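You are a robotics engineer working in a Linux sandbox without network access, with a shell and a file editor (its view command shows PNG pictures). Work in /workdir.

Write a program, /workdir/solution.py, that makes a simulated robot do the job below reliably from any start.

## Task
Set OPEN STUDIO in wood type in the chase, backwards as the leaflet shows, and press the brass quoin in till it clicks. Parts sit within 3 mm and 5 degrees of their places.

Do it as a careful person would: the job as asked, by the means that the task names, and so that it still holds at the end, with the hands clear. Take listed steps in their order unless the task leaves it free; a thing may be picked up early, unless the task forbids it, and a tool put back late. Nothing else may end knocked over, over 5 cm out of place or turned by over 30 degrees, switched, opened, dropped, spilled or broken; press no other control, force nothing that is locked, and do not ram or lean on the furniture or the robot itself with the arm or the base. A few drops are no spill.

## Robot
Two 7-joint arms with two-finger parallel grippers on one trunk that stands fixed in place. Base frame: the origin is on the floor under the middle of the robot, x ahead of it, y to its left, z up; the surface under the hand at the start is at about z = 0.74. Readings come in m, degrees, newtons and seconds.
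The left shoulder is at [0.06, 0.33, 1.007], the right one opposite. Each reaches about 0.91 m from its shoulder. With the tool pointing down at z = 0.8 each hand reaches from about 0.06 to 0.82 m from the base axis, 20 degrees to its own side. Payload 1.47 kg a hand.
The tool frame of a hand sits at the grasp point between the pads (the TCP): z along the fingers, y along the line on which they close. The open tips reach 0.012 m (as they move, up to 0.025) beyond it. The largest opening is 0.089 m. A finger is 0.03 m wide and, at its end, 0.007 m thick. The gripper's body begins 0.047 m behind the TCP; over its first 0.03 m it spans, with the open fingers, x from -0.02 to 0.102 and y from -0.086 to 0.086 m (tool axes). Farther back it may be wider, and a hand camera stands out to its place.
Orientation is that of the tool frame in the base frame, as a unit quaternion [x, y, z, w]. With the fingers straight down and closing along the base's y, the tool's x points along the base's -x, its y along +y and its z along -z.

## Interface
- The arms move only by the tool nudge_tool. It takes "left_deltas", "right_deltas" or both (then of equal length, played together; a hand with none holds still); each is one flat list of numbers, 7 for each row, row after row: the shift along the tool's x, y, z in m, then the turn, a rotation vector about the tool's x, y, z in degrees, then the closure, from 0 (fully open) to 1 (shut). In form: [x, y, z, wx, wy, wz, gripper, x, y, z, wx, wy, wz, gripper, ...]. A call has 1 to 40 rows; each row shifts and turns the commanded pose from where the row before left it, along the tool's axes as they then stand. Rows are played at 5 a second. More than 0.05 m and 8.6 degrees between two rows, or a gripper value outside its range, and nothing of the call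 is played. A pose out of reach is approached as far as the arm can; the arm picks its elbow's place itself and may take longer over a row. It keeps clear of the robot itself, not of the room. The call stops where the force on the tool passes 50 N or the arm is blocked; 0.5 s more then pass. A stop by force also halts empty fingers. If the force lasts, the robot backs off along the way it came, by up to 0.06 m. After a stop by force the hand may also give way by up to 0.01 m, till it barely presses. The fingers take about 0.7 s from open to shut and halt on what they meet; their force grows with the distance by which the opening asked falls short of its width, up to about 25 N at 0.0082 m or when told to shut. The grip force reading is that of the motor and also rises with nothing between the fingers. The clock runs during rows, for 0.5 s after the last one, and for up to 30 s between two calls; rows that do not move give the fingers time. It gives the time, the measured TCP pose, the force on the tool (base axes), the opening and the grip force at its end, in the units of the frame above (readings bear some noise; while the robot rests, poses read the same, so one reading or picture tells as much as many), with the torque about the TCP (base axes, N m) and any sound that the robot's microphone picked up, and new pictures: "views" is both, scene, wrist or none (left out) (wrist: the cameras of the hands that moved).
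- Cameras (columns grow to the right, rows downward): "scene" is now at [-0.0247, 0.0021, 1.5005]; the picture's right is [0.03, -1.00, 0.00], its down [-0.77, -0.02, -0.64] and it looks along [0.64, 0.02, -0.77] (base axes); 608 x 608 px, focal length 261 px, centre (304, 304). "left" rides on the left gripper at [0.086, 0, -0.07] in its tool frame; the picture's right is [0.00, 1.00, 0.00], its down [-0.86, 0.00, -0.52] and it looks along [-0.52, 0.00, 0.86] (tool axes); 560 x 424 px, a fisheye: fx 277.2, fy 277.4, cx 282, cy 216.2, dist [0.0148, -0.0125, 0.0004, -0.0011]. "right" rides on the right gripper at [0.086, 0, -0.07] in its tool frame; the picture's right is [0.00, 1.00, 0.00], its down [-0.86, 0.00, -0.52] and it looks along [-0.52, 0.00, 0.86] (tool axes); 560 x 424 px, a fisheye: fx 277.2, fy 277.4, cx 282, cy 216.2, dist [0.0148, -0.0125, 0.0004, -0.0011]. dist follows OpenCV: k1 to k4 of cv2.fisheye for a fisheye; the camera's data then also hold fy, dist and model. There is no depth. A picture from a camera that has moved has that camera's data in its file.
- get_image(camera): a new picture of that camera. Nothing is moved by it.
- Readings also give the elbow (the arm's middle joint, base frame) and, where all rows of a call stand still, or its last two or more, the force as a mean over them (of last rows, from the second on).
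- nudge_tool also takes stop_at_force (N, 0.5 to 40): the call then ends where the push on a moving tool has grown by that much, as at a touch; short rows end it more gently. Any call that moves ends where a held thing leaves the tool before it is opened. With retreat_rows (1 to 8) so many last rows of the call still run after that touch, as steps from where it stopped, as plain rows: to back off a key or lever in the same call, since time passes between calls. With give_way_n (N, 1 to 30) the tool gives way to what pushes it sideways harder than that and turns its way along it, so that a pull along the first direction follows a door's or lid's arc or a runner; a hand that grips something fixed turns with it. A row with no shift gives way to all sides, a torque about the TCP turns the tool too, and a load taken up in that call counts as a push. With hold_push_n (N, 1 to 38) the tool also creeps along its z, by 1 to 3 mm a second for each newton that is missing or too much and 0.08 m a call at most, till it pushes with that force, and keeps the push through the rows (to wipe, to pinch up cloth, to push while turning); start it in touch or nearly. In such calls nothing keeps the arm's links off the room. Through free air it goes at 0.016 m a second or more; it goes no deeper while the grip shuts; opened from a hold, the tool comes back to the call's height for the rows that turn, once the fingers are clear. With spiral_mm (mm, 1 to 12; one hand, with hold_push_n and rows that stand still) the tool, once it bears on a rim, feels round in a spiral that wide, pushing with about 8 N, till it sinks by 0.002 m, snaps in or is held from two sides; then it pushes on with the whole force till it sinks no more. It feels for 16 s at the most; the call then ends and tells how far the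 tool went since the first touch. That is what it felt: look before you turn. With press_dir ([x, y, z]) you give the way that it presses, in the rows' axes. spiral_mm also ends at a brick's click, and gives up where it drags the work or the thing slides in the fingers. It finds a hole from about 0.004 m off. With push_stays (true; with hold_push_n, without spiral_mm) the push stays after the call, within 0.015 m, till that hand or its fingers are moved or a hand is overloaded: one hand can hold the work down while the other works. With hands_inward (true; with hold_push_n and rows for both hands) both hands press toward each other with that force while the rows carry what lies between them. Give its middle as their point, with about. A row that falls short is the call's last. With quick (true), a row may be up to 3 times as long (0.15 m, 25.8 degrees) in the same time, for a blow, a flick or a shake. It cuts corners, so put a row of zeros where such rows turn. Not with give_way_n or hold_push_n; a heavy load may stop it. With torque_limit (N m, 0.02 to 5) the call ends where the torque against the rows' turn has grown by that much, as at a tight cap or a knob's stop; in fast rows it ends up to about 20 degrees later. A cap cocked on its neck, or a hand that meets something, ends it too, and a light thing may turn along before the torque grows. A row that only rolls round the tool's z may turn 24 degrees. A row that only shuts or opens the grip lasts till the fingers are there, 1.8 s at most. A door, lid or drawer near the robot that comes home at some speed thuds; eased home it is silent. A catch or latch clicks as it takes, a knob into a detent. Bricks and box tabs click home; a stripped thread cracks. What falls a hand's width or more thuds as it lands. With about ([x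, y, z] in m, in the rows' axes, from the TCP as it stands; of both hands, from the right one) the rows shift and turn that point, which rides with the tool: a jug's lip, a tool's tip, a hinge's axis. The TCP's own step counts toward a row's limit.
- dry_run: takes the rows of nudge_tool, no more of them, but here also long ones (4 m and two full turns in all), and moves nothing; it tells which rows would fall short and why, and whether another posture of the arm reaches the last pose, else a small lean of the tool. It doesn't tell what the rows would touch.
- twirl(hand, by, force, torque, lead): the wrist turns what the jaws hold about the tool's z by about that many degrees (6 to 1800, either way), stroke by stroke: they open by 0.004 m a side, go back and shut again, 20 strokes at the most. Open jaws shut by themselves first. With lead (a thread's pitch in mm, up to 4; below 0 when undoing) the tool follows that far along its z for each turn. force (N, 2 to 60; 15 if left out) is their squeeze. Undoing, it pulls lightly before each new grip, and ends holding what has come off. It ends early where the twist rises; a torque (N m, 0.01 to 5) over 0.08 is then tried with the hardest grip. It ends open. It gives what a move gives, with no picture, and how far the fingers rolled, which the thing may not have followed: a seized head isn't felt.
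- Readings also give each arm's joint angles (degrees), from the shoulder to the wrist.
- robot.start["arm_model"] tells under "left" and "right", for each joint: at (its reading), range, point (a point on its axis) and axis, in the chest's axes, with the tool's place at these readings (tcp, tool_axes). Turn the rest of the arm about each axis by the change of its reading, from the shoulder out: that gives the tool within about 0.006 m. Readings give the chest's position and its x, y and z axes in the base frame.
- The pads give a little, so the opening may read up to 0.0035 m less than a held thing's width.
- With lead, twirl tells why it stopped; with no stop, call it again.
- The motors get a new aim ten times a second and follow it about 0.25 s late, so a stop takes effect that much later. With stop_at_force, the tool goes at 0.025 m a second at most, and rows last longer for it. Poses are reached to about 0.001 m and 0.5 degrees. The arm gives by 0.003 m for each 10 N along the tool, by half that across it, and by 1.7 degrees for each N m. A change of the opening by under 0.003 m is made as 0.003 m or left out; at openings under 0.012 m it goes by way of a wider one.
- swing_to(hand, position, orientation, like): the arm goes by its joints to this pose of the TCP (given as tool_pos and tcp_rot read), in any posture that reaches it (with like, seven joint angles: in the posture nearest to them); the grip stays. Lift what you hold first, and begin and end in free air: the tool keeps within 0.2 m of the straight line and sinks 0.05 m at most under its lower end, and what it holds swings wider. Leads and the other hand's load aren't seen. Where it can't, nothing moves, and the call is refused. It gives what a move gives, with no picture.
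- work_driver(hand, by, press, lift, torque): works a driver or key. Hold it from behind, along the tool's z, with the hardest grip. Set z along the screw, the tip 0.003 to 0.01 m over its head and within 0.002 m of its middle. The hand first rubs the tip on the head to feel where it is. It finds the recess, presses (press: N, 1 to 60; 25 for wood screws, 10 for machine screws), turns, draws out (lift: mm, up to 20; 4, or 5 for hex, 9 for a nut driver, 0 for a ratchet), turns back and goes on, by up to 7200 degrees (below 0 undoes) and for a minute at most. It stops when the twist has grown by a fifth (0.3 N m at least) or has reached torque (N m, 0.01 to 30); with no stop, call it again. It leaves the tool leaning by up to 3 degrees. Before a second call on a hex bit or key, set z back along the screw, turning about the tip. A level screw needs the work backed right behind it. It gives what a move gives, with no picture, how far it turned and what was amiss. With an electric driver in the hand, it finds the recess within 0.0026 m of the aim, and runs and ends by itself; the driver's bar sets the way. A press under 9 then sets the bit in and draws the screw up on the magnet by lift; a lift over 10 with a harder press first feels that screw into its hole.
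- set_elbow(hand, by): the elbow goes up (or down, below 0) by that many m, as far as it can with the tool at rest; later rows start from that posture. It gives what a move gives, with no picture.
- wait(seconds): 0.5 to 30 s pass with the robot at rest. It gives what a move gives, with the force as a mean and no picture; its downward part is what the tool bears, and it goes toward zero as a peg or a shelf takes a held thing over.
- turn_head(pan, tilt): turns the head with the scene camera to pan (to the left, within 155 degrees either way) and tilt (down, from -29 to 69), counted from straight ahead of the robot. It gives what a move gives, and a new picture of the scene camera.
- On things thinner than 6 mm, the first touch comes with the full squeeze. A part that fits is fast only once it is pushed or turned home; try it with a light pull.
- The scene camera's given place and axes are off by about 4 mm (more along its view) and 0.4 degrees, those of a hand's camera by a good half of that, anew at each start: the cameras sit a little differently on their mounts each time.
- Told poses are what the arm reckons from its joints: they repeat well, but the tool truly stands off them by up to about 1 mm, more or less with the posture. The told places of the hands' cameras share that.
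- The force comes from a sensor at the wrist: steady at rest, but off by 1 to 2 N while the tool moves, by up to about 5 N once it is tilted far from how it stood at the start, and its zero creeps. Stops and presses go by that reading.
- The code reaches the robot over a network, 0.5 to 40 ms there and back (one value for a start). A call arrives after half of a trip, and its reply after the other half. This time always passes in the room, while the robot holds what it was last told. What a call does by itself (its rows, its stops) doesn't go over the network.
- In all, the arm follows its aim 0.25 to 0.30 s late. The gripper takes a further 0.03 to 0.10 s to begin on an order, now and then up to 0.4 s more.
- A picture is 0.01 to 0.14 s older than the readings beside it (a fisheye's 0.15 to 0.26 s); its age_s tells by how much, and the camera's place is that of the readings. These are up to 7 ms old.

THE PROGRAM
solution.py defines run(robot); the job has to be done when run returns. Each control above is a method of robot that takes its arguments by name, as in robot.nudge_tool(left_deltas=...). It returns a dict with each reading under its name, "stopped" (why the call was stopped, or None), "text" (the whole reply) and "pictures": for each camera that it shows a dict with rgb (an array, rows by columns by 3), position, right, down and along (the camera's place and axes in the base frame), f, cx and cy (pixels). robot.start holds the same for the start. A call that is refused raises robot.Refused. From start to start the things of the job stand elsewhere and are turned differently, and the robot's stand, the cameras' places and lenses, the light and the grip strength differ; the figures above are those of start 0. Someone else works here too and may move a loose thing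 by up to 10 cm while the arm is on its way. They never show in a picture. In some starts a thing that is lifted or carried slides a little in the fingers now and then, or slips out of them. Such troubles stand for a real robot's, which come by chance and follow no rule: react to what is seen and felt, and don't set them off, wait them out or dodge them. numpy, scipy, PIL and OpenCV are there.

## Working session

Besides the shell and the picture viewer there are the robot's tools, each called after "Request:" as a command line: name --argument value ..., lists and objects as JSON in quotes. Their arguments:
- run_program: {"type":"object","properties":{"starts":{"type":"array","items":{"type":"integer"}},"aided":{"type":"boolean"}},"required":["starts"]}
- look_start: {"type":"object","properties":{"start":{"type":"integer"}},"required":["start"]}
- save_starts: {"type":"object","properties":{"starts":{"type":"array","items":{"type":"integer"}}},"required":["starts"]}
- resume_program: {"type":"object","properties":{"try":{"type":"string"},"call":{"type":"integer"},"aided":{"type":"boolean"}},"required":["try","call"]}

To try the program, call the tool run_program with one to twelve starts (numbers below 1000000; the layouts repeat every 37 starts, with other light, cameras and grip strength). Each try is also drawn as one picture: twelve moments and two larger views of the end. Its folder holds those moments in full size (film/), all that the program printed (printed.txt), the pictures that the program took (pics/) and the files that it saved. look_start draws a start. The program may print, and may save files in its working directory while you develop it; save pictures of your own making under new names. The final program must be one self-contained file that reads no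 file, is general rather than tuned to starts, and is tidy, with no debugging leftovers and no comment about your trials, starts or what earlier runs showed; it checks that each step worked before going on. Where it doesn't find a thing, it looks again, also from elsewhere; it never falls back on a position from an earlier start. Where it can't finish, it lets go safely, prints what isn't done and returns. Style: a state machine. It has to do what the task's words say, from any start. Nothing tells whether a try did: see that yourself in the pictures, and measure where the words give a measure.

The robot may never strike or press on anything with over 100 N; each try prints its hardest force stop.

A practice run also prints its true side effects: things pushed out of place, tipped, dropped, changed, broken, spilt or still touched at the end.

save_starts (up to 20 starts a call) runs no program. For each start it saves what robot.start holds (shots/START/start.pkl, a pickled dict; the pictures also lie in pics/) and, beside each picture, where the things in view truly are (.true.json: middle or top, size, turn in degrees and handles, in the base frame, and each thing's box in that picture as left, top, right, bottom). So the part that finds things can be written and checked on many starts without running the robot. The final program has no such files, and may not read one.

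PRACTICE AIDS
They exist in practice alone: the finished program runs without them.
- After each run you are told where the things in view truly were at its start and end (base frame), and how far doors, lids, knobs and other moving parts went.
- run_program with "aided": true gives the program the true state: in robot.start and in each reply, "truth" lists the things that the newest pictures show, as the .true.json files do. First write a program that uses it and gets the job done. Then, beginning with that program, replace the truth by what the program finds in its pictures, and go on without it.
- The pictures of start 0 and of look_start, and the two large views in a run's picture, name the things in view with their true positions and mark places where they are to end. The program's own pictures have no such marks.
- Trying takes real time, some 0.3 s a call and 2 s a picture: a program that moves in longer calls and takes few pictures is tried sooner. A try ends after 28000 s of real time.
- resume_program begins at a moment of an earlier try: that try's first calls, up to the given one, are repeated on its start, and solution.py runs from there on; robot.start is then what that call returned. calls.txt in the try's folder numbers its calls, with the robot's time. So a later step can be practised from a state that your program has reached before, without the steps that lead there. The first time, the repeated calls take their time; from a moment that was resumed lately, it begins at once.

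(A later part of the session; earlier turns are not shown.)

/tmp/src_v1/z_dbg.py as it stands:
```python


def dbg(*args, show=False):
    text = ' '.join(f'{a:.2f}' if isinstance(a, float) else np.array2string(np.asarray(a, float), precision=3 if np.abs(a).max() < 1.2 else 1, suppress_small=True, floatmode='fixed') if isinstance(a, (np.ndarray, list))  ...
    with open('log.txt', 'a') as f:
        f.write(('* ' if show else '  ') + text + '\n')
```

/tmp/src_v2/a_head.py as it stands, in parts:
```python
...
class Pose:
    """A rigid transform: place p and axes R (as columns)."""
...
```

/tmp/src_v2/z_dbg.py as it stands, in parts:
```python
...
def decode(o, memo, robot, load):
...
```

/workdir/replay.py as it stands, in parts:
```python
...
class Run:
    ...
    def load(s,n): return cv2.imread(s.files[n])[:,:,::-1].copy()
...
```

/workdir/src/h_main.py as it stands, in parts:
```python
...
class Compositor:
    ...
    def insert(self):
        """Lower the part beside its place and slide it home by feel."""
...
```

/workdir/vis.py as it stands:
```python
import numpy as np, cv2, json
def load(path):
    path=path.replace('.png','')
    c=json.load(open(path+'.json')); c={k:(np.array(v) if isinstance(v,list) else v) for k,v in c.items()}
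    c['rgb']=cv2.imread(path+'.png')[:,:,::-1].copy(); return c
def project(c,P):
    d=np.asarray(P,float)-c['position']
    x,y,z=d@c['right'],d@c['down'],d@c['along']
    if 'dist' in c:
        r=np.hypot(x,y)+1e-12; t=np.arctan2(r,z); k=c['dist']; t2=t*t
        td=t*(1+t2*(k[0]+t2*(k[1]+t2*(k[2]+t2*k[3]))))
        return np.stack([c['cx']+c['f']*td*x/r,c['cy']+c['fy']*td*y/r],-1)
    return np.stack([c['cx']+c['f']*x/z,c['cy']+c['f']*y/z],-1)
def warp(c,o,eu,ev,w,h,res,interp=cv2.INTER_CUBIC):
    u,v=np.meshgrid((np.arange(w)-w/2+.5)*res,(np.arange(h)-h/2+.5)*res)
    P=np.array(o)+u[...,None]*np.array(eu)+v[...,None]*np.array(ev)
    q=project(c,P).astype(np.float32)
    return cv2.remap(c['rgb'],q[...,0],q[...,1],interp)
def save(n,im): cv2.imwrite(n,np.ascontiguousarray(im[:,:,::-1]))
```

```bash
cd /workdir; cat src/c_picture.py src/d_fit.py src/z_dbg.py src/y_fault.py; cat /tmp/key.sh /tmp/ed.py; cat build_fault.sh
```

```text
# ---------------------------------------------------------------- pictures

# A colour is (lightness, red over green, green over blue) in logarithms, taken against the board's.
# Each material: its range of lightness; mean, slope with lightness and spread of either hue; its weight.
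COLOURS = ((DARK, (-2.4, -0.6), (-0.05, 0.00, 0.060), (-0.14, 0.00, 0.130), 1.0),
           (DARK, (-0.6, -0.1), (-0.11, 0.00, 0.045), (-0.22, 0.00, 0.080), 0.3),
           (PALE, (-1.0, 0.55), (0.020, -0.17, 0.030), (0.155, -0.17, 0.055), 0.5),
           (PALE, (-1.6, -0.7), (0.120, -0.16, 0.055), (0.270, -0.10, 0.060), 0.3),
           (RED, (-1.8, 0.15), (0.240, -0.14, 0.060), (0.230, -0.08, 0.090), 0.5),
           (BRASS, (-1.7, 0.20), (0.040, -0.22, 0.070), (0.500, -0.15, 0.160), 0.7),
           (GROUND, (-0.6, 0.80), (-0.01, -0.15, 0.024), (-0.005, -0.10, 0.036), 1.0))
TABLE_COLOUR = np.array([0.44, -0.10, -0.055])


def colour_of(rgb):
    red, green, blue = np.moveaxis(np.log(rgb + 8.0), -1, 0)
    return np.stack([(red + green + blue) / 3, red - green, green - blue], -1)


def material_shares(colour):
    """For each material, how likely each pixel is to show it."""
    light = colour[..., 0]
    shares = np.zeros((5, *light.shape), np.float32)
    for material, (low, high), *hues, weight in COLOURS:
        a, b = ((colour[..., k + 1] - mean - slope * light) / spread for k, (mean, slope, spread) in enumerate(hues))
        misfit = (a * a + b * b - 1.2 * a * b) / 0.64 + ((light - np.clip(light, low, high)) / 0.12) ** 2
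        shares[material] += weight / (hues[0][2] * hues[1][2]) * (1 + misfit / 8) ** -5
    return shares / (shares.sum(0) + 0.15)


class Picture:
    """A picture with its camera's geometry."""

    def __init__(self, data):
        self.rgb = np.asarray(data['rgb'])
        axes = np.column_stack([data['right'], data['down'], data['along']])
        self.camera = Pose(data['position'], Rotation.from_matrix(axes).as_matrix())
        self.focal = np.array([data['f'], data.get('fy', data['f'])], float)
        self.centre = np.array([data['cx'], data['cy']], float)
        self.dist = data.get('dist')
        self.clear = np.ones(self.rgb.shape[:2], np.float32)

    def shows(self, uv):
        return sample(self.clear, uv) > 0.99

    def bend(self, angle):
        k, a2 = self.dist, angle * angle
        return angle * (1 + a2 * (k[0] + a2 * (k[1] + a2 * (k[2] + a2 * k[3]))))

    def project(self, points):
        local = self.camera.to_local(points)
        across, depth = local[..., :2], local[..., 2:]
        if self.dist is None:
            return self.centre + self.focal * across / np.maximum(depth, 1e-3)
        radius = np.sqrt(across[..., :1] ** 2 + across[..., 1:] ** 2) + 1e-9
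        angle = np.minimum(np.arctan2(radius, depth), 1.6)
        return self.centre + self.focal * across * (self.bend(angle) / radius)

    def rays(self, uv):
        across = (np.asarray(uv, float) - self.centre) / self.focal
        radius = np.linalg.norm(across, axis=-1, keepdims=True) + 1e-9
        angle = radius.copy()
        for _ in range(3):
            angle *= radius / self.bend(angle)
        return np.concatenate([across / radius * np.sin(angle), np.cos(angle)], -1) @ self.camera.R.T

    def on_level(self, uv, z):
        rays = self.rays(uv)
        return self.camera.p + rays * (z - self.camera.p[2]) / np.minimum(rays[..., 2:], -0.05)


class HandPicture(Picture):
    """A picture of a hand's camera, whose pose in the tool's frame is mount."""

    def __init__(self, data, tool, gap, mount):
        super().__init__(data)
        self.tool = tool
        self.camera = tool @ mount
        self.smooth = cv2.GaussianBlur(self.rgb.astype(np.float32), (0, 0), 0.7)
        self.clear = self.clear_of_hand(gap)
        light = self.smooth.mean(2)
        grain = np.abs(light[:, 2:] - light[:, :-2]) / (light[:, 1:-1] + 25)
        self.grain = max(float(np.median(grain[self.clear[:, 1:-1] > 0])), 0.003)
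        self.warmth = self.shares = self.bare = self.votes = None

    def take_standard(self, board_colour):
        """Sort the pixels into materials, given the colour that the board has in this picture."""
        colour = (colour_of(self.smooth) - board_colour).astype(np.float32)
        self.warmth = colour[..., 1] + colour[..., 2]
        self.shares = material_shares(colour)
        self.bare = (self.shares[DARK] < 0.5) * (self.warmth > -0.38).astype(np.float32)
        self.votes = 2 * self.shares[:GROUND] - 1
        self.votes[PALE] += 0.5 * self.shares[GROUND]

    def clear_of_hand(self, gap):
        """Mask of the pixels that neither the hand nor the lens's rim covers."""
        clear = np.zeros(self.rgb.shape[:2], np.uint8)
        cv2.circle(clear, tuple(int(v) for v in self.centre), int(1.04 * self.focal[0]), 1, -1)
        clear[:2] = clear[365:] = clear[:, :2] = clear[:, -2:] = 0
        y, z = gap / 2, tip_reach(gap) - 1 * MM
        for s in (-1, 1):
            for width, outline in (
                    (0.0155, [(y, z), (y + FINGER_TIP, z), (y + FINGER_TIP, z - 0.04), (y, z - 0.04)]),
                    (0.010, [(y, z - 0.005), (y + 0.013, z - 0.005), (y + 0.013, z - 0.04), (y, z - 0.04)]),
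                    (0.015, [(y + 0.001, z - 0.037), (y + 0.016, z - 0.037), (y + 0.04, z - 0.05),
                             (y + 0.04, z - 0.07), (0.015, -0.06)])):
                corners = [(x * width, s * a, b) for x in (-1, 1) for a, b in outline]
                points = np.vstack([np.linspace(a, b, 5) for a, b in itertools.combinations(corners, 2)])
                hull = cv2.convexHull(np.round(self.project(self.tool.to_world(points))).astype(np.int32))
                cv2.fillConvexPoly(clear, hull, 0)
        return cv2.erode(clear, np.ones((5, 5), np.uint8)).astype(np.float32)

    def nearest_edges(self, uv, normal, polarity, reach):
        """Offsets (px) to the likeliest edge along each normal, and how distinct that is (0 to 1)."""
        steps = np.arange(-int(2 * reach) - 3, int(2 * reach) + 4) * 0.5
        line = uv[:, None] + steps[:, None] * normal[:, None]
        aside = normal[:, None, ::-1] * (-1, 1)
        profile = sample(self.smooth, np.stack([line - aside, line, line + aside])).mean(0)
        change = profile[:, 4:] - profile[:, :-4]
        size = np.where(polarity[:, None] != 0, np.maximum(polarity[:, None] * change.mean(2), 0),
                        np.sqrt(np.mean(change ** 2 + 3 * (change - change.mean(2, keepdims=True)) ** 2, 2)))
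        contrast = size / (profile[:, 2:-2].mean(2) + 25)
        floor = np.where(polarity != 0, 0.2, 0.03 + 3 * self.grain)[:, None]
        distinct = contrast ** 2 / (contrast ** 2 + floor ** 2)
        before, here, after = size[:, :-2], size[:, 1:-1], size[:, 2:]
        offsets = steps[3:-3]
        merit = (here >= before) * (here > after) * distinct[:, 1:-1] * np.exp(-(offsets / reach) ** 2)
        rows, best = np.arange(len(uv)), merit.argmax(1)
        before, here, after = before[rows, best], here[rows, best], after[rows, best]
        fine = 0.25 * (after - before) / np.maximum(2 * here - before - after, 1e-6)
        return offsets[best] + np.clip(fine, -0.25, 0.25), (merit[rows, best] > 0) * distinct[rows, best + 1]


# ------------------------------------------------------ fitting to pictures

def hidden(points, eye, boxes):
    """Which points lie behind one of the boxes (pose, half size), seen from the eye."""
    covered = np.zeros(len(points), bool)
    for pose, half in boxes:
        start = pose.to_local(eye)
        way = pose.to_local(points) - start + 1e-12
        a, b = (-half - start) / way, (half - start) / way
        enter, leave = np.minimum(a, b).max(1), np.maximum(a, b).min(1)
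        covered |= (enter < leave) & (enter < 0.985) & (leave > 0)
    return covered


def measure_edges(shape, pose, picture, reach, boxes=(), masked=True):
    """For the shape's visible edge points: index, offset (px), distinctness and Jacobian."""
    eye = picture.camera.p
    index, local = shape.edges_from(pose.to_local(eye))
    points = pose.to_world(local)
    uv = picture.project(points)
    if masked:
        keep = picture.shows(uv) & ~hidden(points, eye, boxes)
        index, points, uv = index[keep], points[keep], uv[keep]
    if len(index) < 6:
        return None
    slope = (picture.project(points[:, None] + 1e-4 * np.eye(3)) - uv[:, None]) / 1e-4
    tangent = np.einsum('nk,nkj->nj', shape.tangent[index] @ pose.R.T, slope)
    normal = unit(tangent[:, ::-1] * (-1, 1))
    gain = np.einsum('nkj,nj->nk', slope, normal)
    polarity = np.sign(np.sum(gain * (shape.to_light[index] @ pose.R.T), 1))
    scale = picture.focal[0] / np.linalg.norm(pose.p - eye)
    offset, distinct = picture.nearest_edges(uv, normal, polarity, np.clip(reach * scale, 1.5, 14))
    return index, offset, distinct, np.hstack([gain, np.cross(points - pose.p, gain)])


FREE = (0.02, 0.02, 0.02, 25, 25, 25)
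LEVEL = (0.02, 0.02, 1e-5, 0.01, 0.01, 25)


def fit(shape, pose, pictures, freedom=FREE, reaches=(4, 3, 2, 1.5, 1, 1), boxes=(), axes=np.eye(3), masked=True):
    """Pull a pose onto the pictures' edges.

    freedom tells how far it may go along and about the given axes; reaches are
    the search widths of the rounds in mm.
    """
    basis = np.kron(np.eye(2), axes) * np.concatenate([freedom[:3], np.radians(freedom[3:])])
    gone = np.zeros(6)
    for reach in reaches:
        found = [measure_edges(shape, pose, picture, reach * MM, boxes, masked) for picture in pictures]
        found = [m for m in found if m is not None]
        if not found:
            break
        _, offset, distinct, jacobian = (np.concatenate(column) for column in zip(*found))
        jacobian = jacobian @ basis
        step = np.zeros(6)
        for spread in (2 * reach, reach, max(0.6 * reach, 0.7)):
            weight = distinct ** 2 / (1 + ((offset - jacobian @ step) / spread) ** 2) ** 2
            weighted = jacobian.T * weight
            step = np.linalg.solve(weighted @ jacobian + np.eye(6), weighted @ offset - gone)
        gone += step
        move = basis @ step
        pose = Pose(pose.p + move[:3], Rotation.from_rotvec(move[3:]).as_matrix() @ pose.R)
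    return pose


def edge_support(shape, pose, pictures, boxes=(), masked=True):
    """The share of the shape's visible edges that the pictures show, and how many points tell it."""
    found = [measure_edges(shape, pose, picture, 1.2 * MM, boxes, masked) for picture in pictures]
    values = [m[2] * np.exp(-(m[1] / 1.3) ** 2) for m in found if m is not None]
    if not values:
        return 0.0, 0
    values = np.concatenate(values)
    return float(values.mean()), len(values)


def find_mount(shots, mount):
    """The camera's true pose on the hand, from the open fingers in pictures (data, tool pose)."""
    fingers = open_fingers_shape()
    pictures = [HandPicture(data, Pose((0, 0, 0)), FULL_GAP, mount) for data, _ in shots]
    seen = fit(fingers, Pose((0, 0, 0)), pictures, (0.003, 0.003, 0.003, 0.03, 0.03, 0.03),
               (6, 5, 3, 2, 1, 1), masked=False)
    return seen.inverse() @ mount, edge_support(fingers, seen, pictures, masked=False)[0]




import pickle, os, time


def dbg(*args, show=False):
    text = ' '.join(f'{a:.2f}' if isinstance(a, (float, np.floating)) else np.array2string(np.asarray(a, float), precision=3 if np.abs(a).max() < 1.2 else 1, suppress_small=True, floatmode='fixed') if isinstance(a, (np.ndarray, list)) else str(a) for a in args)
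    with open('log.txt', 'a') as f:
        f.write(('* ' if show else '  ') + text + '\n')


def encode(o, memo):
    if isinstance(o, (Recorder,)):
        return ('@', 'robot')
    if isinstance(o, Shape):
        return ('@', 'shape', next(k for k, v in SHAPES.items() if v is o))
    if isinstance(o, np.random.Generator):
        return ('@', 'rng')
    if isinstance(o, (Pose, Part, Slot, Plan, Arm, Bench, Planner, Compositor, HandPicture)):
        if id(o) in memo:
            return ('@', 'ref', id(o))
        memo[id(o)] = o
        d = dict(o.__dict__)
        if isinstance(o, HandPicture):
            d = dict(args=o.args, standard=getattr(o, 'standard', None))
        return ('@', 'obj', id(o), type(o).__name__, encode(d, memo))
    if isinstance(o, dict):
        return ('@', type(o).__name__, [(encode(k, memo), encode(v, memo)) for k, v in o.items() if not (isinstance(k, str) and k == 'rgb')])
    if isinstance(o, (list, tuple)):
        return ('@', 'list' if isinstance(o, list) else 'tuple', [encode(v, memo) for v in o])
    if isinstance(o, np.ndarray):
        return ('@', 'array', o.tolist())
    if isinstance(o, np.generic):
        return o.item()
    return o


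def decode(o, memo, robot, load):
    if not (isinstance(o, tuple) and o and o[0] == '@'):
        return o
    d = lambda v: decode(v, memo, robot, load)
    tag = o[1]
    if tag == 'robot': return robot
    if tag == 'shape': return SHAPES[o[2]]
    if tag == 'rng': return np.random.default_rng(0)
    if tag == 'ref': return memo[o[2]]
    if tag == 'array': return np.array(o[2])
    if tag == 'list': return [d(v) for v in o[2]]
    if tag == 'tuple': return tuple(d(v) for v in o[2])
    if tag == 'obj':
        cls = globals()[o[3]]
        x = memo[o[2]] = cls.__new__(cls)
        fields = d(o[4])
        if cls is HandPicture:
            x.__init__(*fields['args'])
            if fields['standard'] is not None:
                x.take_standard(fields['standard'])
        else:
            x.__dict__.update(fields)
        return x
    r = {d(k): d(v) for k, v in o[2]}
    if 'file' in r:
        r['rgb'] = load(r['file'])
    return collections.Counter(r) if tag == 'Counter' else r


_init, _standard = HandPicture.__init__, HandPicture.take_standard
def _init2(self, *args):
    self.args = args
    _init(self, *args)
def _standard2(self, colour):
    self.standard = colour
    _standard(self, colour)
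HandPicture.__init__, HandPicture.take_standard = _init2, _standard2


class Recorder:
    def __init__(self, robot):
        self.robot, self.Refused, self.start, self.count, self.fault = robot, robot.Refused, robot.start, 0, None
        self.write('start', self.start)

    def write(self, *item):
        with open('record.pkl', 'ab') as f:
            pickle.dump((self.count, encode(item, {})), f)

    def __getattr__(self, name):
        def call(**kw):
            if self.fault:
                kw = self.fault(name, kw)
            self.count += 1
            try:
                reply = getattr(self.robot, name)(**kw)
            except self.Refused as e:
                self.write('refused', name, kw, str(e))
                raise
            for camera, data in reply.get('pictures', {}).items():
                data['file'] = '%03d_%s' % (self.count, camera)
            self.write('call', name, kw, reply)
            if 'heard' in reply['text']:
                dbg([l for l in reply['text'].split('\n') if 'heard' in l][0], show=True)
            return reply
        return call


def dbg_robot(robot):
    return Recorder(robot)


def dbg_state(self, state):
    dbg(state.__name__, self.robot.count, '%.0fs' % time.process_time())
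    self.robot.write('state', state.__name__, self)
    for hook in HOOKS:
        hook(self, state.__name__)


HOOKS = []


FAULT = dict(rng=None, done=set())


def drop_hook(self, name):
    if FAULT['rng'] is None:
        FAULT['rng'] = np.random.default_rng(int(abs(self.robot.start['left_tool_pos'][0]) * 1e4) + SEED)
    rng = FAULT['rng']
    if name == 'carry' and self.slot not in FAULT['done']:
        FAULT['done'].add(self.slot)
        if rng.random() < CHANCE.get(self.slot.kind, CHANCE['']):
            share, width = min(rng.random() * 1.3, 1), self.plan.width

            def fault(call, kw):
                if call != 'nudge_tool':
                    return kw
                self.robot.fault = None
                key = self.plan.arm.name + '_deltas'
                rows = np.array(kw[key]).reshape(-1, 7)[:34]
                k = int(share * (len(rows) - 1))
                rows = np.vstack([rows, np.zeros((6, 7))])[:k + 6]
                rows[:, 6] = 1
                rows[k:k + 2, 6] = 1 - (width + 0.004) / FULL_GAP
                rows[k + 3:, :6] = 0
                dbg('INJECT drop', self.slot.kind, share, show=True)
                return {**kw, key: rows.ravel().tolist()}
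            self.robot.fault = fault
    if name == 'insert' and self.slot.kind == 'quoin' and 'quoin' not in FAULT['done']:
        FAULT['done'].add('quoin')
        off = rng.choice([-1, 1]) * rng.uniform(2, 3) * MM
        self.held.p += self.plan.arm.pose.R.T @ self.bench.chase.R[:, 0] * off
        dbg('INJECT quoin offset', off * 1000, show=True)


SEED, CHANCE = 0, {'': 0.45, 'stick': 0.6, 'quoin': 0.6}
HOOKS.append(drop_hook)
for r in "$@"; do echo "== $r"; grep '^\*' /workdir/runs/$r/log.txt | grep -vE '^\* +forme .* (0\.[3-9][0-9]|1\.00) (0\.[6-9][0-9]|1\.00)$' | awk '/^\* plan/ && !/rest/ {printf "%s%s(%s %.1f) ", "", $3, substr($4,1,1), $5; next} {print ""; print}' | grep -v '^$' | cut -c1-230; echo; done
def sub(path, old, new, count=1):
    s=open(path).read()
    assert s.count(old)>=1, (path, old[:60])
    assert count!=1 or s.count(old)==1, (path, 'many', old[:60])
    open(path,'w').write(s.replace(old,new))
def between(path, a, b, new):
    s=open(path).read(); i=s.index(a); j=s.index(b,i) if b else len(s)
    open(path,'w').write(s[:i]+new+s[j:])
A,B,C,D,E,F,G,H,Z=['/workdir/src/'+n+'.py' for n in 'a_head b_shapes c_picture d_fit e_bench f_arm g_plan h_main z_dbg'.split()]
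cd /workdir && cat src/[a-h]_*.py src/z_dbg.py src/y_fault.py > solution.py && python3 -m py_compile solution.py && (python3 -m pyflakes solution.py 2>/dev/null; true)
```

```bash
cd /workdir; sh /tmp/key.sh 011_start2 011_start4; cat replay.py; cat /tmp/v3.py /tmp/dev.py
```

```text
== 011_start2
* chase [ 0.539 -0.169  0.759] found D/2 O S U N O I T E P spacer stick spacer stick quoin
spacer(r 0.1) 
* INJECT drop spacer 0.01
* lost None 0.00
* chase [ 0.541 -0.169  0.756] found E T D U I P O N O S stick spacer spacer stick quoin
spacer(r 0.1) O(r 0.1) 
* missed 0.00
O(r 0.1) 
* INJECT drop O 0.07
* lost None 0.00
* around 4 E T D U I P N S stick spacer stick quoin O O
O(r 0.1) P(l 1.8) 
* INJECT drop P 0.28
* lost None 0.00
* around 4 E T D U I N stick spacer stick quoin O P S
* plan P left 5.72 [ 0.633 -0.008  0.765] tool [175.3   0.1  -0.7] tip [ 0.0  0.0 -4.5] rest
P(r 0.1) 
* lower False [-0.879  0.459  0.541]
E(r 0.1) 
* INJECT drop E 1
* lost None 0.00
* around 4 T D U I N stick spacer stick quoin S O/180 E
* plan E right 26.25 [ 0.571 -0.152  0.767] tool [-87.6   0.0  -0.0] tip [-2.0  0.0 -3.0] rest
E(r 0.1) N(l 0.5) 
* lower False [-0.168 -0.108  0.626]
spacer(r 1.5) 
* INJECT drop spacer 0.25
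* lost None 0.00
* around 4 T D U I stick stick quoin S O/180 spacer
spacer(r 3.6) stick(r 2.2) 
* INJECT drop stick 1
* lost None 0.00
* around 4 T D U I stick quoin S O/180 stick
* chase [ 0.541 -0.170  0.755] found U S D O I T stick stick/1 quoin
* chase [ 0.540 -0.170  0.758] found D S U O I T stick stick quoin
* chase [ 0.541 -0.170  0.756] found D T U I S O stick stick quoin

== 011_start4
* chase [ 0.590 -0.170  0.756] found S O T O E U I D P N spacer spacer stick stick quoin
spacer(r 0.2) 
* INJECT drop spacer 0.43
* lost None 0.00
* around 4 S O T O E U I D P N spacer stick stick quoin spacer/24
spacer(r 0.3) 
*   forme spacer [-3.0 -0.4] 0.45 0.97 0.49
O(r 0.1) P(r 1.1) E(r 0.1) N(l 4.5) 
* INJECT drop N 0.48
* lost None 0.00
* around 4 S O T U I D stick stick quoin spacer/24 N
N(r 0.1) spacer(r 2.3) 
* INJECT drop spacer 0.35
* lost None 0.00
* around 4 S O T U I D stick stick quoin spacer
spacer(r 1.5) 
* around 4 S O T U I D stick stick quoin
stick(r 2.2) S(r 0.1) 
* drop inf
S(r 0.1) T(r 0.1) 
* INJECT drop T 0.86
* lost None 0.00
* around 4 O U I D stick quoin T/83
* plan T right 28.54 [ 0.552 -0.200  0.772] tool [-47.7   8.4  -4.5] tip [ 0.000  0.000 -0.000] rest
* around 4 O U I D stick quoin T
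T(r 0.1) U(r 0.1) 
* INJECT drop U 0.14
* lost None 0.00
* around 4 O I D stick quoin U/90
* plan U right 8.36 [ 0.527 -0.529  0.773] tool [-93.0 -60.0  -0.0] tip [ 0.0  4.0 -1.5] rest
U(r 0.1) D(r 0.9) I(r 0.3) 
* INJECT drop I 1
* lost None 0.00
* around 4 O stick quoin I
* plan I right 27.48 [ 0.564 -0.127  0.768] tool [-89.1  -0.0  -0.0] tip [-8.0  0.0  3.0] rest
I(r 0.3) O(l 0.7) stick(l 3.3) quoin(r 3.3) 
* INJECT quoin offset -2.69
*   forme quoin [ 3.7 -1.2] 0.82 0.91 0.53
* touch [ 0.4 -0.1  2.8]
* push 22 [0.8 0.6 2.3] [-7.9 -2.4 21.4] 0
* touch [0.3 0.2 2.6]
* push 32 [0.2 0.6 2.1] [-12.9  -4.2  32.1] 0
* around 4 quoin/4
* plan quoin right 27.27 [ 0.536 -0.173  0.769] tool [-180.0   -1.0    4.1] tip [0.0 8.0 4.0] rest
quoin(r 1.4) 
*   forme quoin [-0.7 -1.4] -0.76 0.67 0.46
* touch [ 0.753 -0.093  0.747]
* heard: snap
* push 22 [ 1.153  0.107 -0.453] [-10.0  -4.0  22.0] 1

import os; os.environ["OMP_NUM_THREADS"]=os.environ["OPENBLAS_NUM_THREADS"]="1"
import glob, json, pickle, sys, numpy as np, cv2
for f in sorted(glob.glob('/workdir/src/[a-h]_*.py'))+['/workdir/src/z_dbg.py']: exec(compile(open(f).read(),f,'exec'))
import vis
np.set_printoptions(precision=2,suppress=True,linewidth=170)
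QUIET=[False]
def dbg(*args, show=False):
    if not QUIET[0]: print(' '.join(f'{a:.2f}' if isinstance(a,(float,np.floating)) else str(np.round(a,3)) if isinstance(a,(np.ndarray,list)) else str(a) for a in args))
class End(Exception): pass
class Run:
    class Refused(Exception): pass
    def __init__(s,name):
        s.dir=glob.glob(f'/workdir/runs/{name}')[0]+'/'; s.items=[]; s.at=0
        with open(s.dir+'record.pkl','rb') as f:
            while True:
                try: s.items.append(pickle.load(f))
                except EOFError: break
        import re
        tags=[t for c,e in s.items if e[2][0]=='call' for t in re.findall(r"'file', '(\w+)'",str(e))]
        files=sorted(glob.glob(s.dir+'pics/*.png'),key=lambda f:(int(f.split('/')[-1].split('_')[0]),f))
        s.files=dict(zip(tags,[f for f in files if '/000_' not in f]))
    def load(s,n): return cv2.imread(s.files[n])[:,:,::-1].copy()
    def states(s,name=None): return [(k,c,e[2][1]) for k,(c,e) in enumerate(s.items) if e[2][0]=='state' and name in (None,e[2][1])]
    def restore(s,k):
        s.at=k; s.count=s.items[k][0]; return decode(s.items[k][1],{},s,s.load)[2]
    def state_at(s,count,name):
        return s.restore([k for k,c,n in s.states(name) if c==count][0])
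    def next(s,name):
        while True:
            s.at+=1
            if s.at>=len(s.items): raise End()
            c,e=s.items[s.at]
            if e[2][0]=='call' and e[2][1]==name: s.count=c; return decode(e,{},s,s.load)[3]
    def nudge_tool(s,**kw): return s.next('nudge_tool')
    def turn_head(s,**kw): return s.next('turn_head')
    def swing_to(s,**kw): return s.next('swing_to')
    def dry_run(s,**kw): return {'text':''}
    def next_picture(s,C):
        while True:
            r=s.next('nudge_tool')
            if r.get('pictures'):
                arm=[a for a in C.arms if a.name in r['pictures']][0]; arm.read(r)
                return C.photo(arm,C.plan.width if C.held else None)
def draw(im,pic,shape,pose,k=1,off=(0,0),col=(0,255,0)):
    i,P=shape.edges_from(pose.to_local(pic.camera.p))
    for u,v in (pic.project(pose.to_world(P))-off+0.5)*k-0.5: cv2.circle(im,(int(round(u)),int(round(v))),1 if k>2 else 0,col,-1)
def overlay(pic,parts,k=2,box=(0,0,560,424),extra=()):
    x0,y0,x1,y1=box; im=cv2.resize(pic.rgb[y0:y1,x0:x1],None,fx=k,fy=k,interpolation=cv2.INTER_CUBIC)
    for p in parts: draw(im,pic,p.shape,p.pose,k,(x0,y0))
    for sh,po in extra: draw(im,pic,sh,po,k,(x0,y0),(0,255,255))
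    return im
import sys; sys.path.insert(0,'/workdir')
from replay import *
R=Run(sys.argv[1]); ims=[]
for i in map(int,sys.argv[3:]):
    k=R.states(sys.argv[2])[i][0]
    C=R.restore(k); pic=R.next_picture(C); ims.append(pic.rgb[20:380,60:500])
while len(ims)%3: ims.append(ims[0]*0)
cv2.imwrite('/tmp/o.png',np.vstack([np.hstack(ims[i:i+3]) for i in range(0,len(ims),3)])[:,:,::-1])
import sys; sys.path.insert(0,'/workdir')
from replay import *
rec=[]
for n in sys.argv[1:]:
    R=Run(n); prev=None; state=''
    for c,e in R.items:
        if e[2][0]=='state': state=e[2][1]
        if e[2][0]=='call' and e[2][1]!='dry_run':
            _,name,kw,r=decode(e,{},R,lambda n:None)
            if name=='nudge_tool' and prev and not r['stopped'] and 'hold_push_n' not in kw:
                a='left' if 'left_deltas' in kw else 'right'
                P=Pose(prev[a+'_tool_pos'],Rotation.from_quat(prev[a+'_tcp_rot']).as_matrix()); P0=P
                rows=np.array(kw[a+'_deltas']).reshape(-1,7)
                for w in rows: P=P@Pose(w[:3],Rotation.from_rotvec(w[3:6],degrees=True).as_matrix())
                err=(np.array(r[a+'_tool_pos'])-P.p)*1000
                j0,j1=np.array(prev[a+'_joint angles']),np.array(r[a+'_joint angles'])
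                rec.append((n,c,state,len(rows),np.linalg.norm(P.p-P0.p)*1000,np.linalg.norm(rows[-1,:3])*1000,err,j0,j1,r['time']-prev['time'],'stop_at_force' in kw))
            prev=r
import pickle; pickle.dump(rec,open('/tmp/rec.pkl','wb'))
for st in ('push','grip','insert','check','carry','approach','lay_down'):
    e=np.array([np.linalg.norm(x[6][:2]) for x in rec if x[2]==st]); print(st,len(e),np.percentile(e,[50,90,99,100]))
for x in sorted([x for x in rec if x[2] in('push','grip','insert','check','lay_down')],key=lambda x:-np.linalg.norm(x[6][:2]))[:22]:
    print(x[0][:11],x[1],x[2],x[3],'%.0f %.0f'%x[4:6],x[6].round(1),x[7][:4].round(),(x[8]-x[7])[:5].round(),'%.1f'%x[9],x[10])
```

```bash
cd /workdir; grep -n "slide\|^  insert\|^  push\|lower\|^  check" runs/010_start0/log.txt | head -90
```

```text
17:  insert 22 28s
19:  lower True [ 0.109 -0.201 -0.310]
20:  slide True [-0.591 -0.099 -0.210] [0.2 1.2 0.1]
21:  push 25 28s
22:  lower True [ 0.639 -0.338 -0.242]
23:  slide True [ 0.118 -0.237 -0.142] [-1.000 -0.200  0.200]
24:  check 31 28s
38:  insert 39 30s
40:  lower True [0.291 0.560 0.315]
41:  slide False [-0.309  0.563  0.115] [0.300 1.100 0.000]
42:  push 42 30s
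43:  lower True [ 0.909 -0.624 -0.506]
44:  slide True [  0.8 -20.6  -0.1] [-0.200 -0.200 -0.300]
45:  slide True [ 0.7 -4.7  0.2] [-1.000  0.000  0.100]
46:  check 49 30s
61:  insert 56 32s
63:  lower True [ 0.460  0.015 -0.494]
64:  slide False [-0.541  0.323 -0.294] [-0.2  2.2  0.0]
65:  push 59 32s
66:  lower True [-0.268  0.610  0.277]
67:  slide False [-0.158 -0.075 -0.024] [-1.8 -0.1  0.3]
68:  check 65 32s
93:  insert 82 36s
95:  lower True [ 0.213 -0.457 -0.201]
96:  slide True [-1.3 -0.8 -0.2] [ 0.1  1.3 -0.3]
97:  slide False [-0.787 -0.436 -0.001] [ 0.4  3.0 -0.1]
98:  push 86 36s
99:  lower True [-0.152  0.280 -0.645]
100:  slide True [  0.1 -18.8  -0.2] [ 0.100 -0.400  0.000]
101:  slide True [ 0.1 -7.5 -0.1] [ 0.800 -0.200  1.100]
102:  check 93 36s
119:  insert 102 39s
121:  lower True [-0.730  0.511  0.336]
122:  slide True [-1.7  0.8  0.3] [-0.4  1.5 -0.6]
123:  slide False [-1.2  0.7  0.4] [-0.1  4.4 -0.1]
124:  push 106 39s
125:  lower True [ 0.264 -0.197  0.562]
126:  slide True [-0.042 -0.691  0.661] [-1.100  0.100 -0.400]
127:  check 112 39s
152:  insert 128 43s
154:  lower True [-0.312 -0.447 -0.453]
155:  slide True [-0.5 -0.4  9.2] [-0.1  1.2 -0.7]
156:  lower True [-0.600 -0.399  0.147]
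157:  push 132 43s
158:  lower True [-0.327  0.024 -0.289]
159:  slide True [ 0.106 -0.237  0.209] [-1.100  0.400 -0.900]
160:  check 138 44s
176:  insert 145 46s
178:  lower True [-0.383  0.358 -0.688]
179:  slide True [-0.101 -0.141 -0.889] [-1.100  0.100 -0.900]
180:  push 149 46s
181:  lower True [-0.093  0.299 -0.921]
182:  slide True [-0.230  0.022 -0.321] [-1.2  0.3 -0.9]
183:  check 155 46s
203:  insert 162 48s
205:  lower True [-0.318  0.210 -0.114]
206:  slide True [0.083 0.214 0.085] [ 0.1  1.2 -0.4]
207:  push 165 48s
208:  lower True [-0.590 -0.629 -0.223]
209:  slide True [  0.0 -19.6  -0.1] [ 0.000  0.700 -0.600]
210:  slide True [-0.6 -4.6 -0.1] [-1.4  0.1 -0.4]
211:  check 172 48s
232:  insert 180 51s
234:  lower True [ 0.054 -0.192  0.324]
235:  slide False [ 0.455 -0.100  0.424] [0.200 0.300 0.300]
236:  push 183 51s
237:  lower True [ 0.234 -0.503  0.019]
238:  slide True [ -0.1 -21.6   0.0] [ 0.100 -0.300  0.200]
239:  slide True [-0.4 -1.9  0.0] [-0.500  0.200  0.500]
240:  check 190 51s
262:  insert 197 55s
264:  lower True [-0.417 -0.495 -0.707]
265:  slide False [-0.016 -0.895 -0.707] [0.4 2.0 0.1]
266:  push 200 55s
267:  lower True [ 0.544  0.173 -0.222]
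268:  slide True [ 0.4 -4.8 -0.0] [-0.400  0.000  1.000]
269:  slide True [ 0.3 -4.8  0.1] [-0.600 -0.400  0.900]
270:  check 207 55s
293:  insert 214 61s
295:  lower True [ 1.143  0.143 -0.520]
296:  slide False [ 0.043 -0.558 -0.320] [0.6 2.1 1.2]
297:  push 217 61s
298:  lower True [ 0.039 -0.427 -0.316]
299:  slide True [ 0.1 -5.2 -0.1] [0.100 0.100 0.700]
300:  slide True [-0.2 -5.0 -0.0] [-1.000  0.200  0.300]
301:  check 224 61s
324:  insert 231 67s
326:  lower True [0.058 0.335 0.562]
327:  slide True [ 0.062 -0.442  0.562] [0.4 1.5 0.8]
328:  push 234 67s
```

```bash
cd /workdir; cat > /tmp/cmd.py <<'EOF'
import sys; sys.path.insert(0,'/workdir')
from replay import *
n=sys.argv[1]; lo,hi=map(int,sys.argv[2:4])
R=Run(n); prev=None; state=''; cmd={}
def P(r,a): return Pose(r[a+'_tool_pos'],Rotation.from_quat(r[a+'_tcp_rot']).as_matrix())
allr=[]
for c,e in R.items:
    if e[2][0]=='state': state=e[2][1]
    if e[2][0]=='call' and e[2][1]!='dry_run':
        _,name,kw,r=decode(e,{},R,lambda n:None)
        if name=='swing_to': cmd[kw['hand']]=Pose(kw['position'],Rotation.from_quat(kw['orientation']).as_matrix())
        if name=='nudge_tool':
            a='left' if 'left_deltas' in kw else 'right'
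            Q=cmd[a]; Qm=P(prev,a)
            rows=np.array(kw[a+'_deltas']).reshape(-1,7)
            for w in rows:
                d=Pose(w[:3],Rotation.from_rotvec(w[3:6],degrees=True).as_matrix()); Q=Q@d; Qm=Qm@d
            M=P(r,a)
            if lo<=c<=hi: print(c,state,a[0],len(rows),'cmd-model',(M.p-Q.p)*1000,'meas-model',(M.p-Qm.p)*1000,'F',np.array(r[a+'_contact_force']),'STOP' if r['stopped'] else '')
            if not r['stopped'] and 'hold_push_n' not in kw: allr.append((np.linalg.norm(M.p-Q.p),np.linalg.norm(M.p-Qm.p)))
            cmd[a]=M if r['stopped'] or 'hold_push_n' in kw else Q
        prev=r
print(np.percentile(np.array(allr)*1000,[50,75,90,99],axis=0))
EOF
python3 /tmp/cmd.py 010_start0 76 135
```

```text
76 lay_down r 7 cmd-model [ 0.43 -1.21 -1.19] meas-model [ 0.86 -0.82 -1.2 ] F [ 0.3  0.2 -0.2] 
78 approach r 15 cmd-model [ 0.18 -0.32 -0.58] meas-model [-0.24  0.85  0.61] F [ 0.3 -0.2  0.2] 
79 grip r 16 cmd-model [ 0.37 -1.03 -1.47] meas-model [ 0.09 -0.9  -0.89] F [0.5 0.2 0.3] 
80 grip r 1 cmd-model [ 0.37 -1.03 -1.47] meas-model [0. 0. 0.] F [0.4 0.1 0.4] 
81 grip r 4 cmd-model [-0.07 -0.78 -1.27] meas-model [-0.3  0.4  0.2] F [ 0.  -0.4 -0.2] 
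82 carry r 18 cmd-model [ 1.94 -1.1  -1.49] meas-model [ 0.75 -0.34 -1.3 ] F [ 0.3 -0.2 -0.3] 
83 insert r 13 cmd-model [ 1.47 -1.2  -1.7 ] meas-model [-0.46 -0.21 -0.2 ] F [ 0.1 -0.3  0.1] 
84 insert r 8 cmd-model [ 1.11  1.29 -1.7 ] meas-model [-0.36  2.49 -0.  ] F [ 0.1  1.3 -0.3] STOP
85 insert r 6 cmd-model [0.43 1.98 0.2 ] meas-model [0.43 1.98 0.2 ] F [ 0.4  3.  -0.1] 
86 insert r 1 cmd-model [ 0.63 -0.12  0.4 ] meas-model [ 0.2 -2.1  0.2] F [ 0.2 -0.3  0.4] 
87 push r 4 cmd-model [ 0.57 -0.5   0.5 ] meas-model [-0.05 -0.22  0.1 ] F [ 0.2 -0.1  0.3] 
88 push r 4 cmd-model [ 0.03 -0.54  0.94] meas-model [-0.52 -0.25  0.45] F [ 0.6 -0.4  0.3] 
89 push r 1 cmd-model [ 0.13 -0.24  0.84] meas-model [ 0.1  0.3 -0.1] F [ 0.6 -0.4  0.4] 
90 push r 10 cmd-model [ 0.33 -0.01  0.19] meas-model [ 0.28  0.15 -0.65] F [ 0.3 -0.4  0.1] 
91 push r 22 cmd-model [-19.66  -0.21   0.44] meas-model [-19.99  -0.02   0.4 ] F [ 0.1 -0.4  0. ] STOP
92 push r 19 cmd-model [-8.68  0.12  0.1 ] meas-model [-8.68  0.12  0.1 ] F [ 0.8 -0.2  1.1] STOP
93 push r 2 cmd-model [ 1.    0.17 -0.4 ] meas-model [ 1.    0.17 -0.4 ] F [ 0.3 -0.5  2.1] 
94 check r 9 cmd-model [-0.57 -0.34 -0.6 ] meas-model [-1.57 -0.51 -0.2 ] F [-0.2 -0.4  0.3] 
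95 choose r 24 cmd-model [ 1.53 -1.44 -1.1 ] meas-model [ 2.1 -1.1 -0.5] F [ 0.4 -0.3  0.1] 
98 approach l 15 cmd-model [-0.77  0.31 -1.89] meas-model [-0.14 -0.16  0.07] F [ 0.1  0.1 -0.5] 
99 grip l 15 cmd-model [ 0.2   0.04 -2.17] meas-model [ 0.68 -0.14 -0.29] F [-0.1  0.2 -0.2] 
100 grip l 1 cmd-model [ 0.2   0.14 -2.07] meas-model [0.  0.1 0.1] F [-0.1  0.2  0.1] 
101 grip l 4 cmd-model [ 0.3   0.68 -2.07] meas-model [0.4 0.4 0. ] F [ 0.   0.1 -1.1] 
102 carry l 11 cmd-model [-0.33 -0.89 -1.33] meas-model [-0.71 -0.01 -0.4 ] F [-0.1  0.  -0.6] 
103 insert l 13 cmd-model [ 0.39 -0.06 -1.  ] meas-model [0.52 0.73 0.34] F [ 0.   0.  -0.5] 
104 insert l 13 cmd-model [ 0.69  2.87 -0.97] meas-model [ 0.36  2.93 -0.  ] F [-0.4  1.5 -0.6] STOP
105 insert l 6 cmd-model [-0.17  2.43  0.1 ] meas-model [-0.17  2.43  0.1 ] F [-0.1  4.4 -0.1] 
106 insert l 1 cmd-model [-0.17  2.73  0.2 ] meas-model [0.  0.3 0.1] F [ 0.1  0.1 -0.6] 
107 push l 4 cmd-model [-0.5  -0.19  0.3 ] meas-model [-0.16 -2.75  0.11] F [ 0.1  0.5 -0.7] 
108 push l 4 cmd-model [-0.4  -0.08  0.47] meas-model [0.1  0.14 0.16] F [-0.1  0.  -0.2] 
109 push l 1 cmd-model [-0.3   0.02 -0.23] meas-model [ 0.1  0.1 -0.7] F [ 0.1  0.1 -0.4] 
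110 push l 9 cmd-model [-0.5  -0.16  0.33] meas-model [-0.2  -0.26  0.56] F [-0.1  0.2 -0.7] 
111 push l 22 cmd-model [-2.39  0.23  0.43] meas-model [-1.89  0.32  0.1 ] F [-1.1  0.1 -0.4] STOP
112 push l 2 cmd-model [ 0.7  -0.02  0.3 ] meas-model [ 0.7  -0.02  0.3 ] F [-0.2  0.3 -0.6] 
113 check l 9 cmd-model [0.37 0.23 0.51] meas-model [-0.33  0.25  0.21] F [ 0.   0.  -0.6] 
115 approach l 12 cmd-model [ 0.52  0.68 -0.11] meas-model [ 0.16  0.45 -0.62] F [-0.4  0.  -0.6] 
116 grip l 15 cmd-model [ 0.97  0.53 -0.43] meas-model [ 0.28 -0.35 -0.32] F [-0.3  0.1 -0.4] 
117 grip l 1 cmd-model [ 0.97  0.53 -0.43] meas-model [0. 0. 0.] F [-0.3  0.2 -0.5] 
118 grip l 4 cmd-model [ 1.32  1.04 -0.23] meas-model [0.5 0.4 0.2] F [-0.1 -0.1 -0.6] 
119 lay_down l 2 cmd-model [ 0.42  1.   -0.47] meas-model [-0.95 -0.18 -0.3 ] F [ 0.  -0.1 -0.6] 
120 lay_down l 17 cmd-model [1.16 0.97 0.33] meas-model [0.85 0.12 0.8 ] F [-0.2 -0.2  0.2] 
121 lay_down l 1 cmd-model [ 0.76  0.87 -0.87] meas-model [-0.4 -0.1 -1.2] F [-0.2  0.1 -0.4] 
122 lay_down l 7 cmd-model [ 0.89  0.72 -0.47] meas-model [-0.05 -0.36  0.4 ] F [-0.3  0.  -0.6] 
124 approach l 15 cmd-model [ 1.31  1.23 -0.72] meas-model [ 0.41  0.49 -0.29] F [ 0.2  0.2 -0.7] 
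125 grip l 15 cmd-model [ 0.84  0.41 -1.01] meas-model [-0.75 -0.79 -0.29] F [ 0.   0.1 -0.4] 
126 grip l 1 cmd-model [ 0.94  0.41 -0.81] meas-model [0.1 0.  0.2] F [ 0.   0.3 -0.7] 
127 grip l 4 cmd-model [ 0.4   1.27 -0.71] meas-model [-0.4  0.9  0.1] F [-0.1  0.1 -1. ] 
128 carry l 23 cmd-model [ 0.98 -0.09 -0.44] meas-model [ 1.18 -0.79 -0.19] F [-0.1  0.4 -0.5] 
129 insert l 9 cmd-model [ 0.54  0.09 -0.9 ] meas-model [-0.45  0.31 -0.45] F [ 0.1  0.2 -0.5] 
130 insert l 11 cmd-model [ 0.63  1.8  -0.7 ] meas-model [0.09 1.71 0.2 ] F [-0.1  1.2 -0.7] STOP
131 insert l 8 cmd-model [-0.4   0.6   0.15] meas-model [-0.4   0.6   0.15] F [ 0.1  0.8 -0.4] 
132 insert l 1 cmd-model [-0.6  -0.6   0.25] meas-model [-0.2 -1.2  0.1] F [ 0.   0.  -0.5] 
133 push l 4 cmd-model [-0.15  0.29  0.65] meas-model [0.42 0.84 0.4 ] F [-0.2  0.  -0.1] 
134 push l 5 cmd-model [-0.43 -0.35 -0.01] meas-model [-0.28 -0.57 -0.69] F [ 0.   0.  -0.7] 
135 push l 1 cmd-model [-0.33 -0.25 -0.11] meas-model [ 0.1  0.1 -0.1] F [ 0.   0.1 -0.7] 
[[1.04 0.71]
 [1.51 0.97]
 [2.42 1.31]
 [4.22 2.57]]
```

```bash
cd /workdir; grep -n -B12 -A16 "missed" runs/011_start2/log.txt | cut -c1-200; grep -n "fixed\|mount" runs/011_start2/log.txt; ls runs/011_start2 | head; cat runs/011_start2/printed.txt | head
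```

```text
41-  slide True [ 0.593 -0.106 -0.761] [-1.4 -0.4  1.3]
42-  check 63 75s
43-    follow 0.93 314
44-  chase True [ 539.8 -171.0] -89.90
45-*   forme spacer [-1.5 -0.4] -0.45 0.89 0.67
46-  choose 64 75s
47-* plan O right 0.05 [ 0.636 -0.513  0.763] tool [161.8   0.0   0.0] tip [ 2.0  0.0 -4.5] 
48-  approach 65 77s
49-  seen O [-0.444 -0.206 -0.000] 0.21 0.00 0.72 0.78
50-  grip 66 77s
51-  at pick [-0.1 -0.7  1.2] 
52-  gap -42.00 [-0.500  0.200 -0.100]
53:* missed 0.00
54-  choose 70 77s
55-* plan O right 0.05 [0.512 0.020 0.763] tool [-131.7    0.0    0.0] tip [-2.0  0.0 -4.5] 
56-  approach 71 78s
57-  seen O [ 1.9  0.2 -0.0] 0.91 0.00 0.70 0.79
58-  grip 72 78s
59-  at pick [ 0.016 -0.028  0.746] 
60-  gap -0.10 [-0.300  0.000 -0.100]
61-  carry 75 78s
62-* INJECT drop O 0.07
63-  recover 76 78s
64-* lost None 0.00
65-  look_around 78 78s
66-    follow 0.83 1222
67-    forme spacer [-0.248 -0.631] 0.24 0.59 0.70
68-* around 4 E T D U I P N S stick spacer stick quoin O O
69-  choose 82 81s
3:  mount [ 86.2  -0.5 -71.7] 0.77
4:  mount [ 81.8   0.4 -68.1] 0.76
5:  fixed 0.96 [ 539.5 -169.3  758.7] -89.94 [ 603.9 -168.5  754.7] 0.62 0.48
22:  fixed 0.96 [ 540.6 -169.3  755.6] -89.99 [ 606.3 -169.2  751.6] 0.74 0.63
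283:  fixed 0.80 [ 541.0 -169.9  755.3] -90.10 [ 606.8 -169.2  751.3] 0.62 0.68
288:  fixed 0.88 [ 540.4 -169.7  757.7] -90.10 [ 604.8 -168.4  753.7] 0.65 0.54
293:  fixed 0.85 [ 540.7 -169.5  755.8] -89.96 [ 606.3 -169.3  751.8] 0.76 0.65
calls.txt
film
film.png
log.txt
pics
printed.txt
record.pkl
solution.py
Not done: no way to take the stick.
```

```bash
cd /workdir; for f in runs/*/log.txt; do echo -n "$(dirname $f | xargs basename) "; grep "fixed" $f | awk '{printf "%s ", $0}' | sed -E 's/fixed [0-9.]+ \[ *[-0-9.]+ +[-0-9.]+ +([0-9.]+)\][^f]*/\1 /g'; echo; done; python3 - <<'EOF'
import json,glob
for s in range(20):
    f=glob.glob(f'/workdir/shots/{s}/pics/*scene*.true.json')
    if not f: continue
    d=json.load(open(f[0]))
    d=d if isinstance(d,list) else d.get('things',d)
    for t in d:
        if 'chase' in t.get('name',''): print(s,{k:v for k,v in t.items() if k not in('box',)})
EOF
```

```text
008_start0 
008_start1 
008_start10 
008_start7 
009_start0   756.4 755.9 755.9 756.4 
009_start10   756.3 
009_start14   755.9 
009_start5   756.0 
010_start0   756.4 
010_start5   756.2 
010_start8   756.0 
010_start9   755.6 
011_start2   758.7 755.6 755.3 757.7 755.8 
011_start3   754.8 
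011_start4   756.4 
011_start6   755.9 756.2 
0 {'name': 'iron chase', 'centre': [0.59, 0.03, 0.759], 'size': [0.191, 0.166, 0.014], 'yaw': -90.0, 'tilt': 0, 'foot_top_z': [0.752, 0.766]}
1 {'name': 'iron chase', 'centre': [0.54, 0.08, 0.759], 'size': [0.191, 0.166, 0.014], 'yaw': -90.0, 'tilt': 0, 'foot_top_z': [0.752, 0.766]}
2 {'name': 'iron chase', 'centre': [0.54, -0.17, 0.759], 'size': [0.191, 0.166, 0.014], 'yaw': -90.0, 'tilt': 0, 'foot_top_z': [0.752, 0.766]}
3 {'name': 'iron chase', 'centre': [0.54, -0.07, 0.759], 'size': [0.191, 0.166, 0.014], 'yaw': -90.0, 'tilt': 0, 'foot_top_z': [0.752, 0.766]}
4 {'name': 'iron chase', 'centre': [0.59, -0.17, 0.759], 'size': [0.191, 0.166, 0.014], 'yaw': -90.0, 'tilt': 0, 'foot_top_z': [0.752, 0.766]}
5 {'name': 'iron chase', 'centre': [0.69, -0.07, 0.759], 'size': [0.191, 0.166, 0.014], 'yaw': -90.0, 'tilt': 0, 'foot_top_z': [0.752, 0.766]}
6 {'name': 'iron chase', 'centre': [0.54, -0.07, 0.759], 'size': [0.191, 0.166, 0.014], 'yaw': -90.0, 'tilt': 0, 'foot_top_z': [0.752, 0.766]}
7 {'name': 'iron chase', 'centre': [0.54, -0.12, 0.759], 'size': [0.191, 0.166, 0.014], 'yaw': -90.0, 'tilt': 0, 'foot_top_z': [0.752, 0.766]}
8 {'name': 'iron chase', 'centre': [0.54, -0.02, 0.759], 'size': [0.191, 0.166, 0.014], 'yaw': -90.0, 'tilt': 0, 'foot_top_z': [0.752, 0.766]}
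9 {'name': 'iron chase', 'centre': [0.54, -0.12, 0.759], 'size': [0.191, 0.166, 0.014], 'yaw': -90.0, 'tilt': 0, 'foot_top_z': [0.752, 0.766]}
10 {'name': 'iron chase', 'centre': [0.54, -0.02, 0.759], 'size': [0.191, 0.166, 0.014], 'yaw': -90.0, 'tilt': 0, 'foot_top_z': [0.752, 0.766]}
11 {'name': 'iron chase', 'centre': [0.59, -0.17, 0.759], 'size': [0.191, 0.166, 0.014], 'yaw': -90.0, 'tilt': 0, 'foot_top_z': [0.752, 0.766]}
12 {'name': 'iron chase', 'centre': [0.54, -0.17, 0.759], 'size': [0.191, 0.166, 0.014], 'yaw': -90.0, 'tilt': 0, 'foot_top_z': [0.752, 0.766]}
13 {'name': 'iron chase', 'centre': [0.54, -0.02, 0.759], 'size': [0.191, 0.166, 0.014], 'yaw': -90.0, 'tilt': 0, 'foot_top_z': [0.752, 0.766]}
14 {'name': 'iron chase', 'centre': [0.54, -0.12, 0.759], 'size': [0.191, 0.166, 0.014], 'yaw': -90.0, 'tilt': 0, 'foot_top_z': [0.752, 0.766]}
16 {'name': 'iron chase', 'centre': [0.59, -0.02, 0.759], 'size': [0.191, 0.166, 0.014], 'yaw': -90.0, 'tilt': 0, 'foot_top_z': [0.752, 0.766]}
17 {'name': 'iron chase', 'centre': [0.59, -0.07, 0.759], 'size': [0.191, 0.166, 0.014], 'yaw': -90.0, 'tilt': 0, 'foot_top_z': [0.752, 0.766]}
19 {'name': 'iron chase', 'centre': [0.54, -0.07, 0.759], 'size': [0.191, 0.166, 0.014], 'yaw': -90.0, 'tilt': 0, 'foot_top_z': [0.752, 0.766]}
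```

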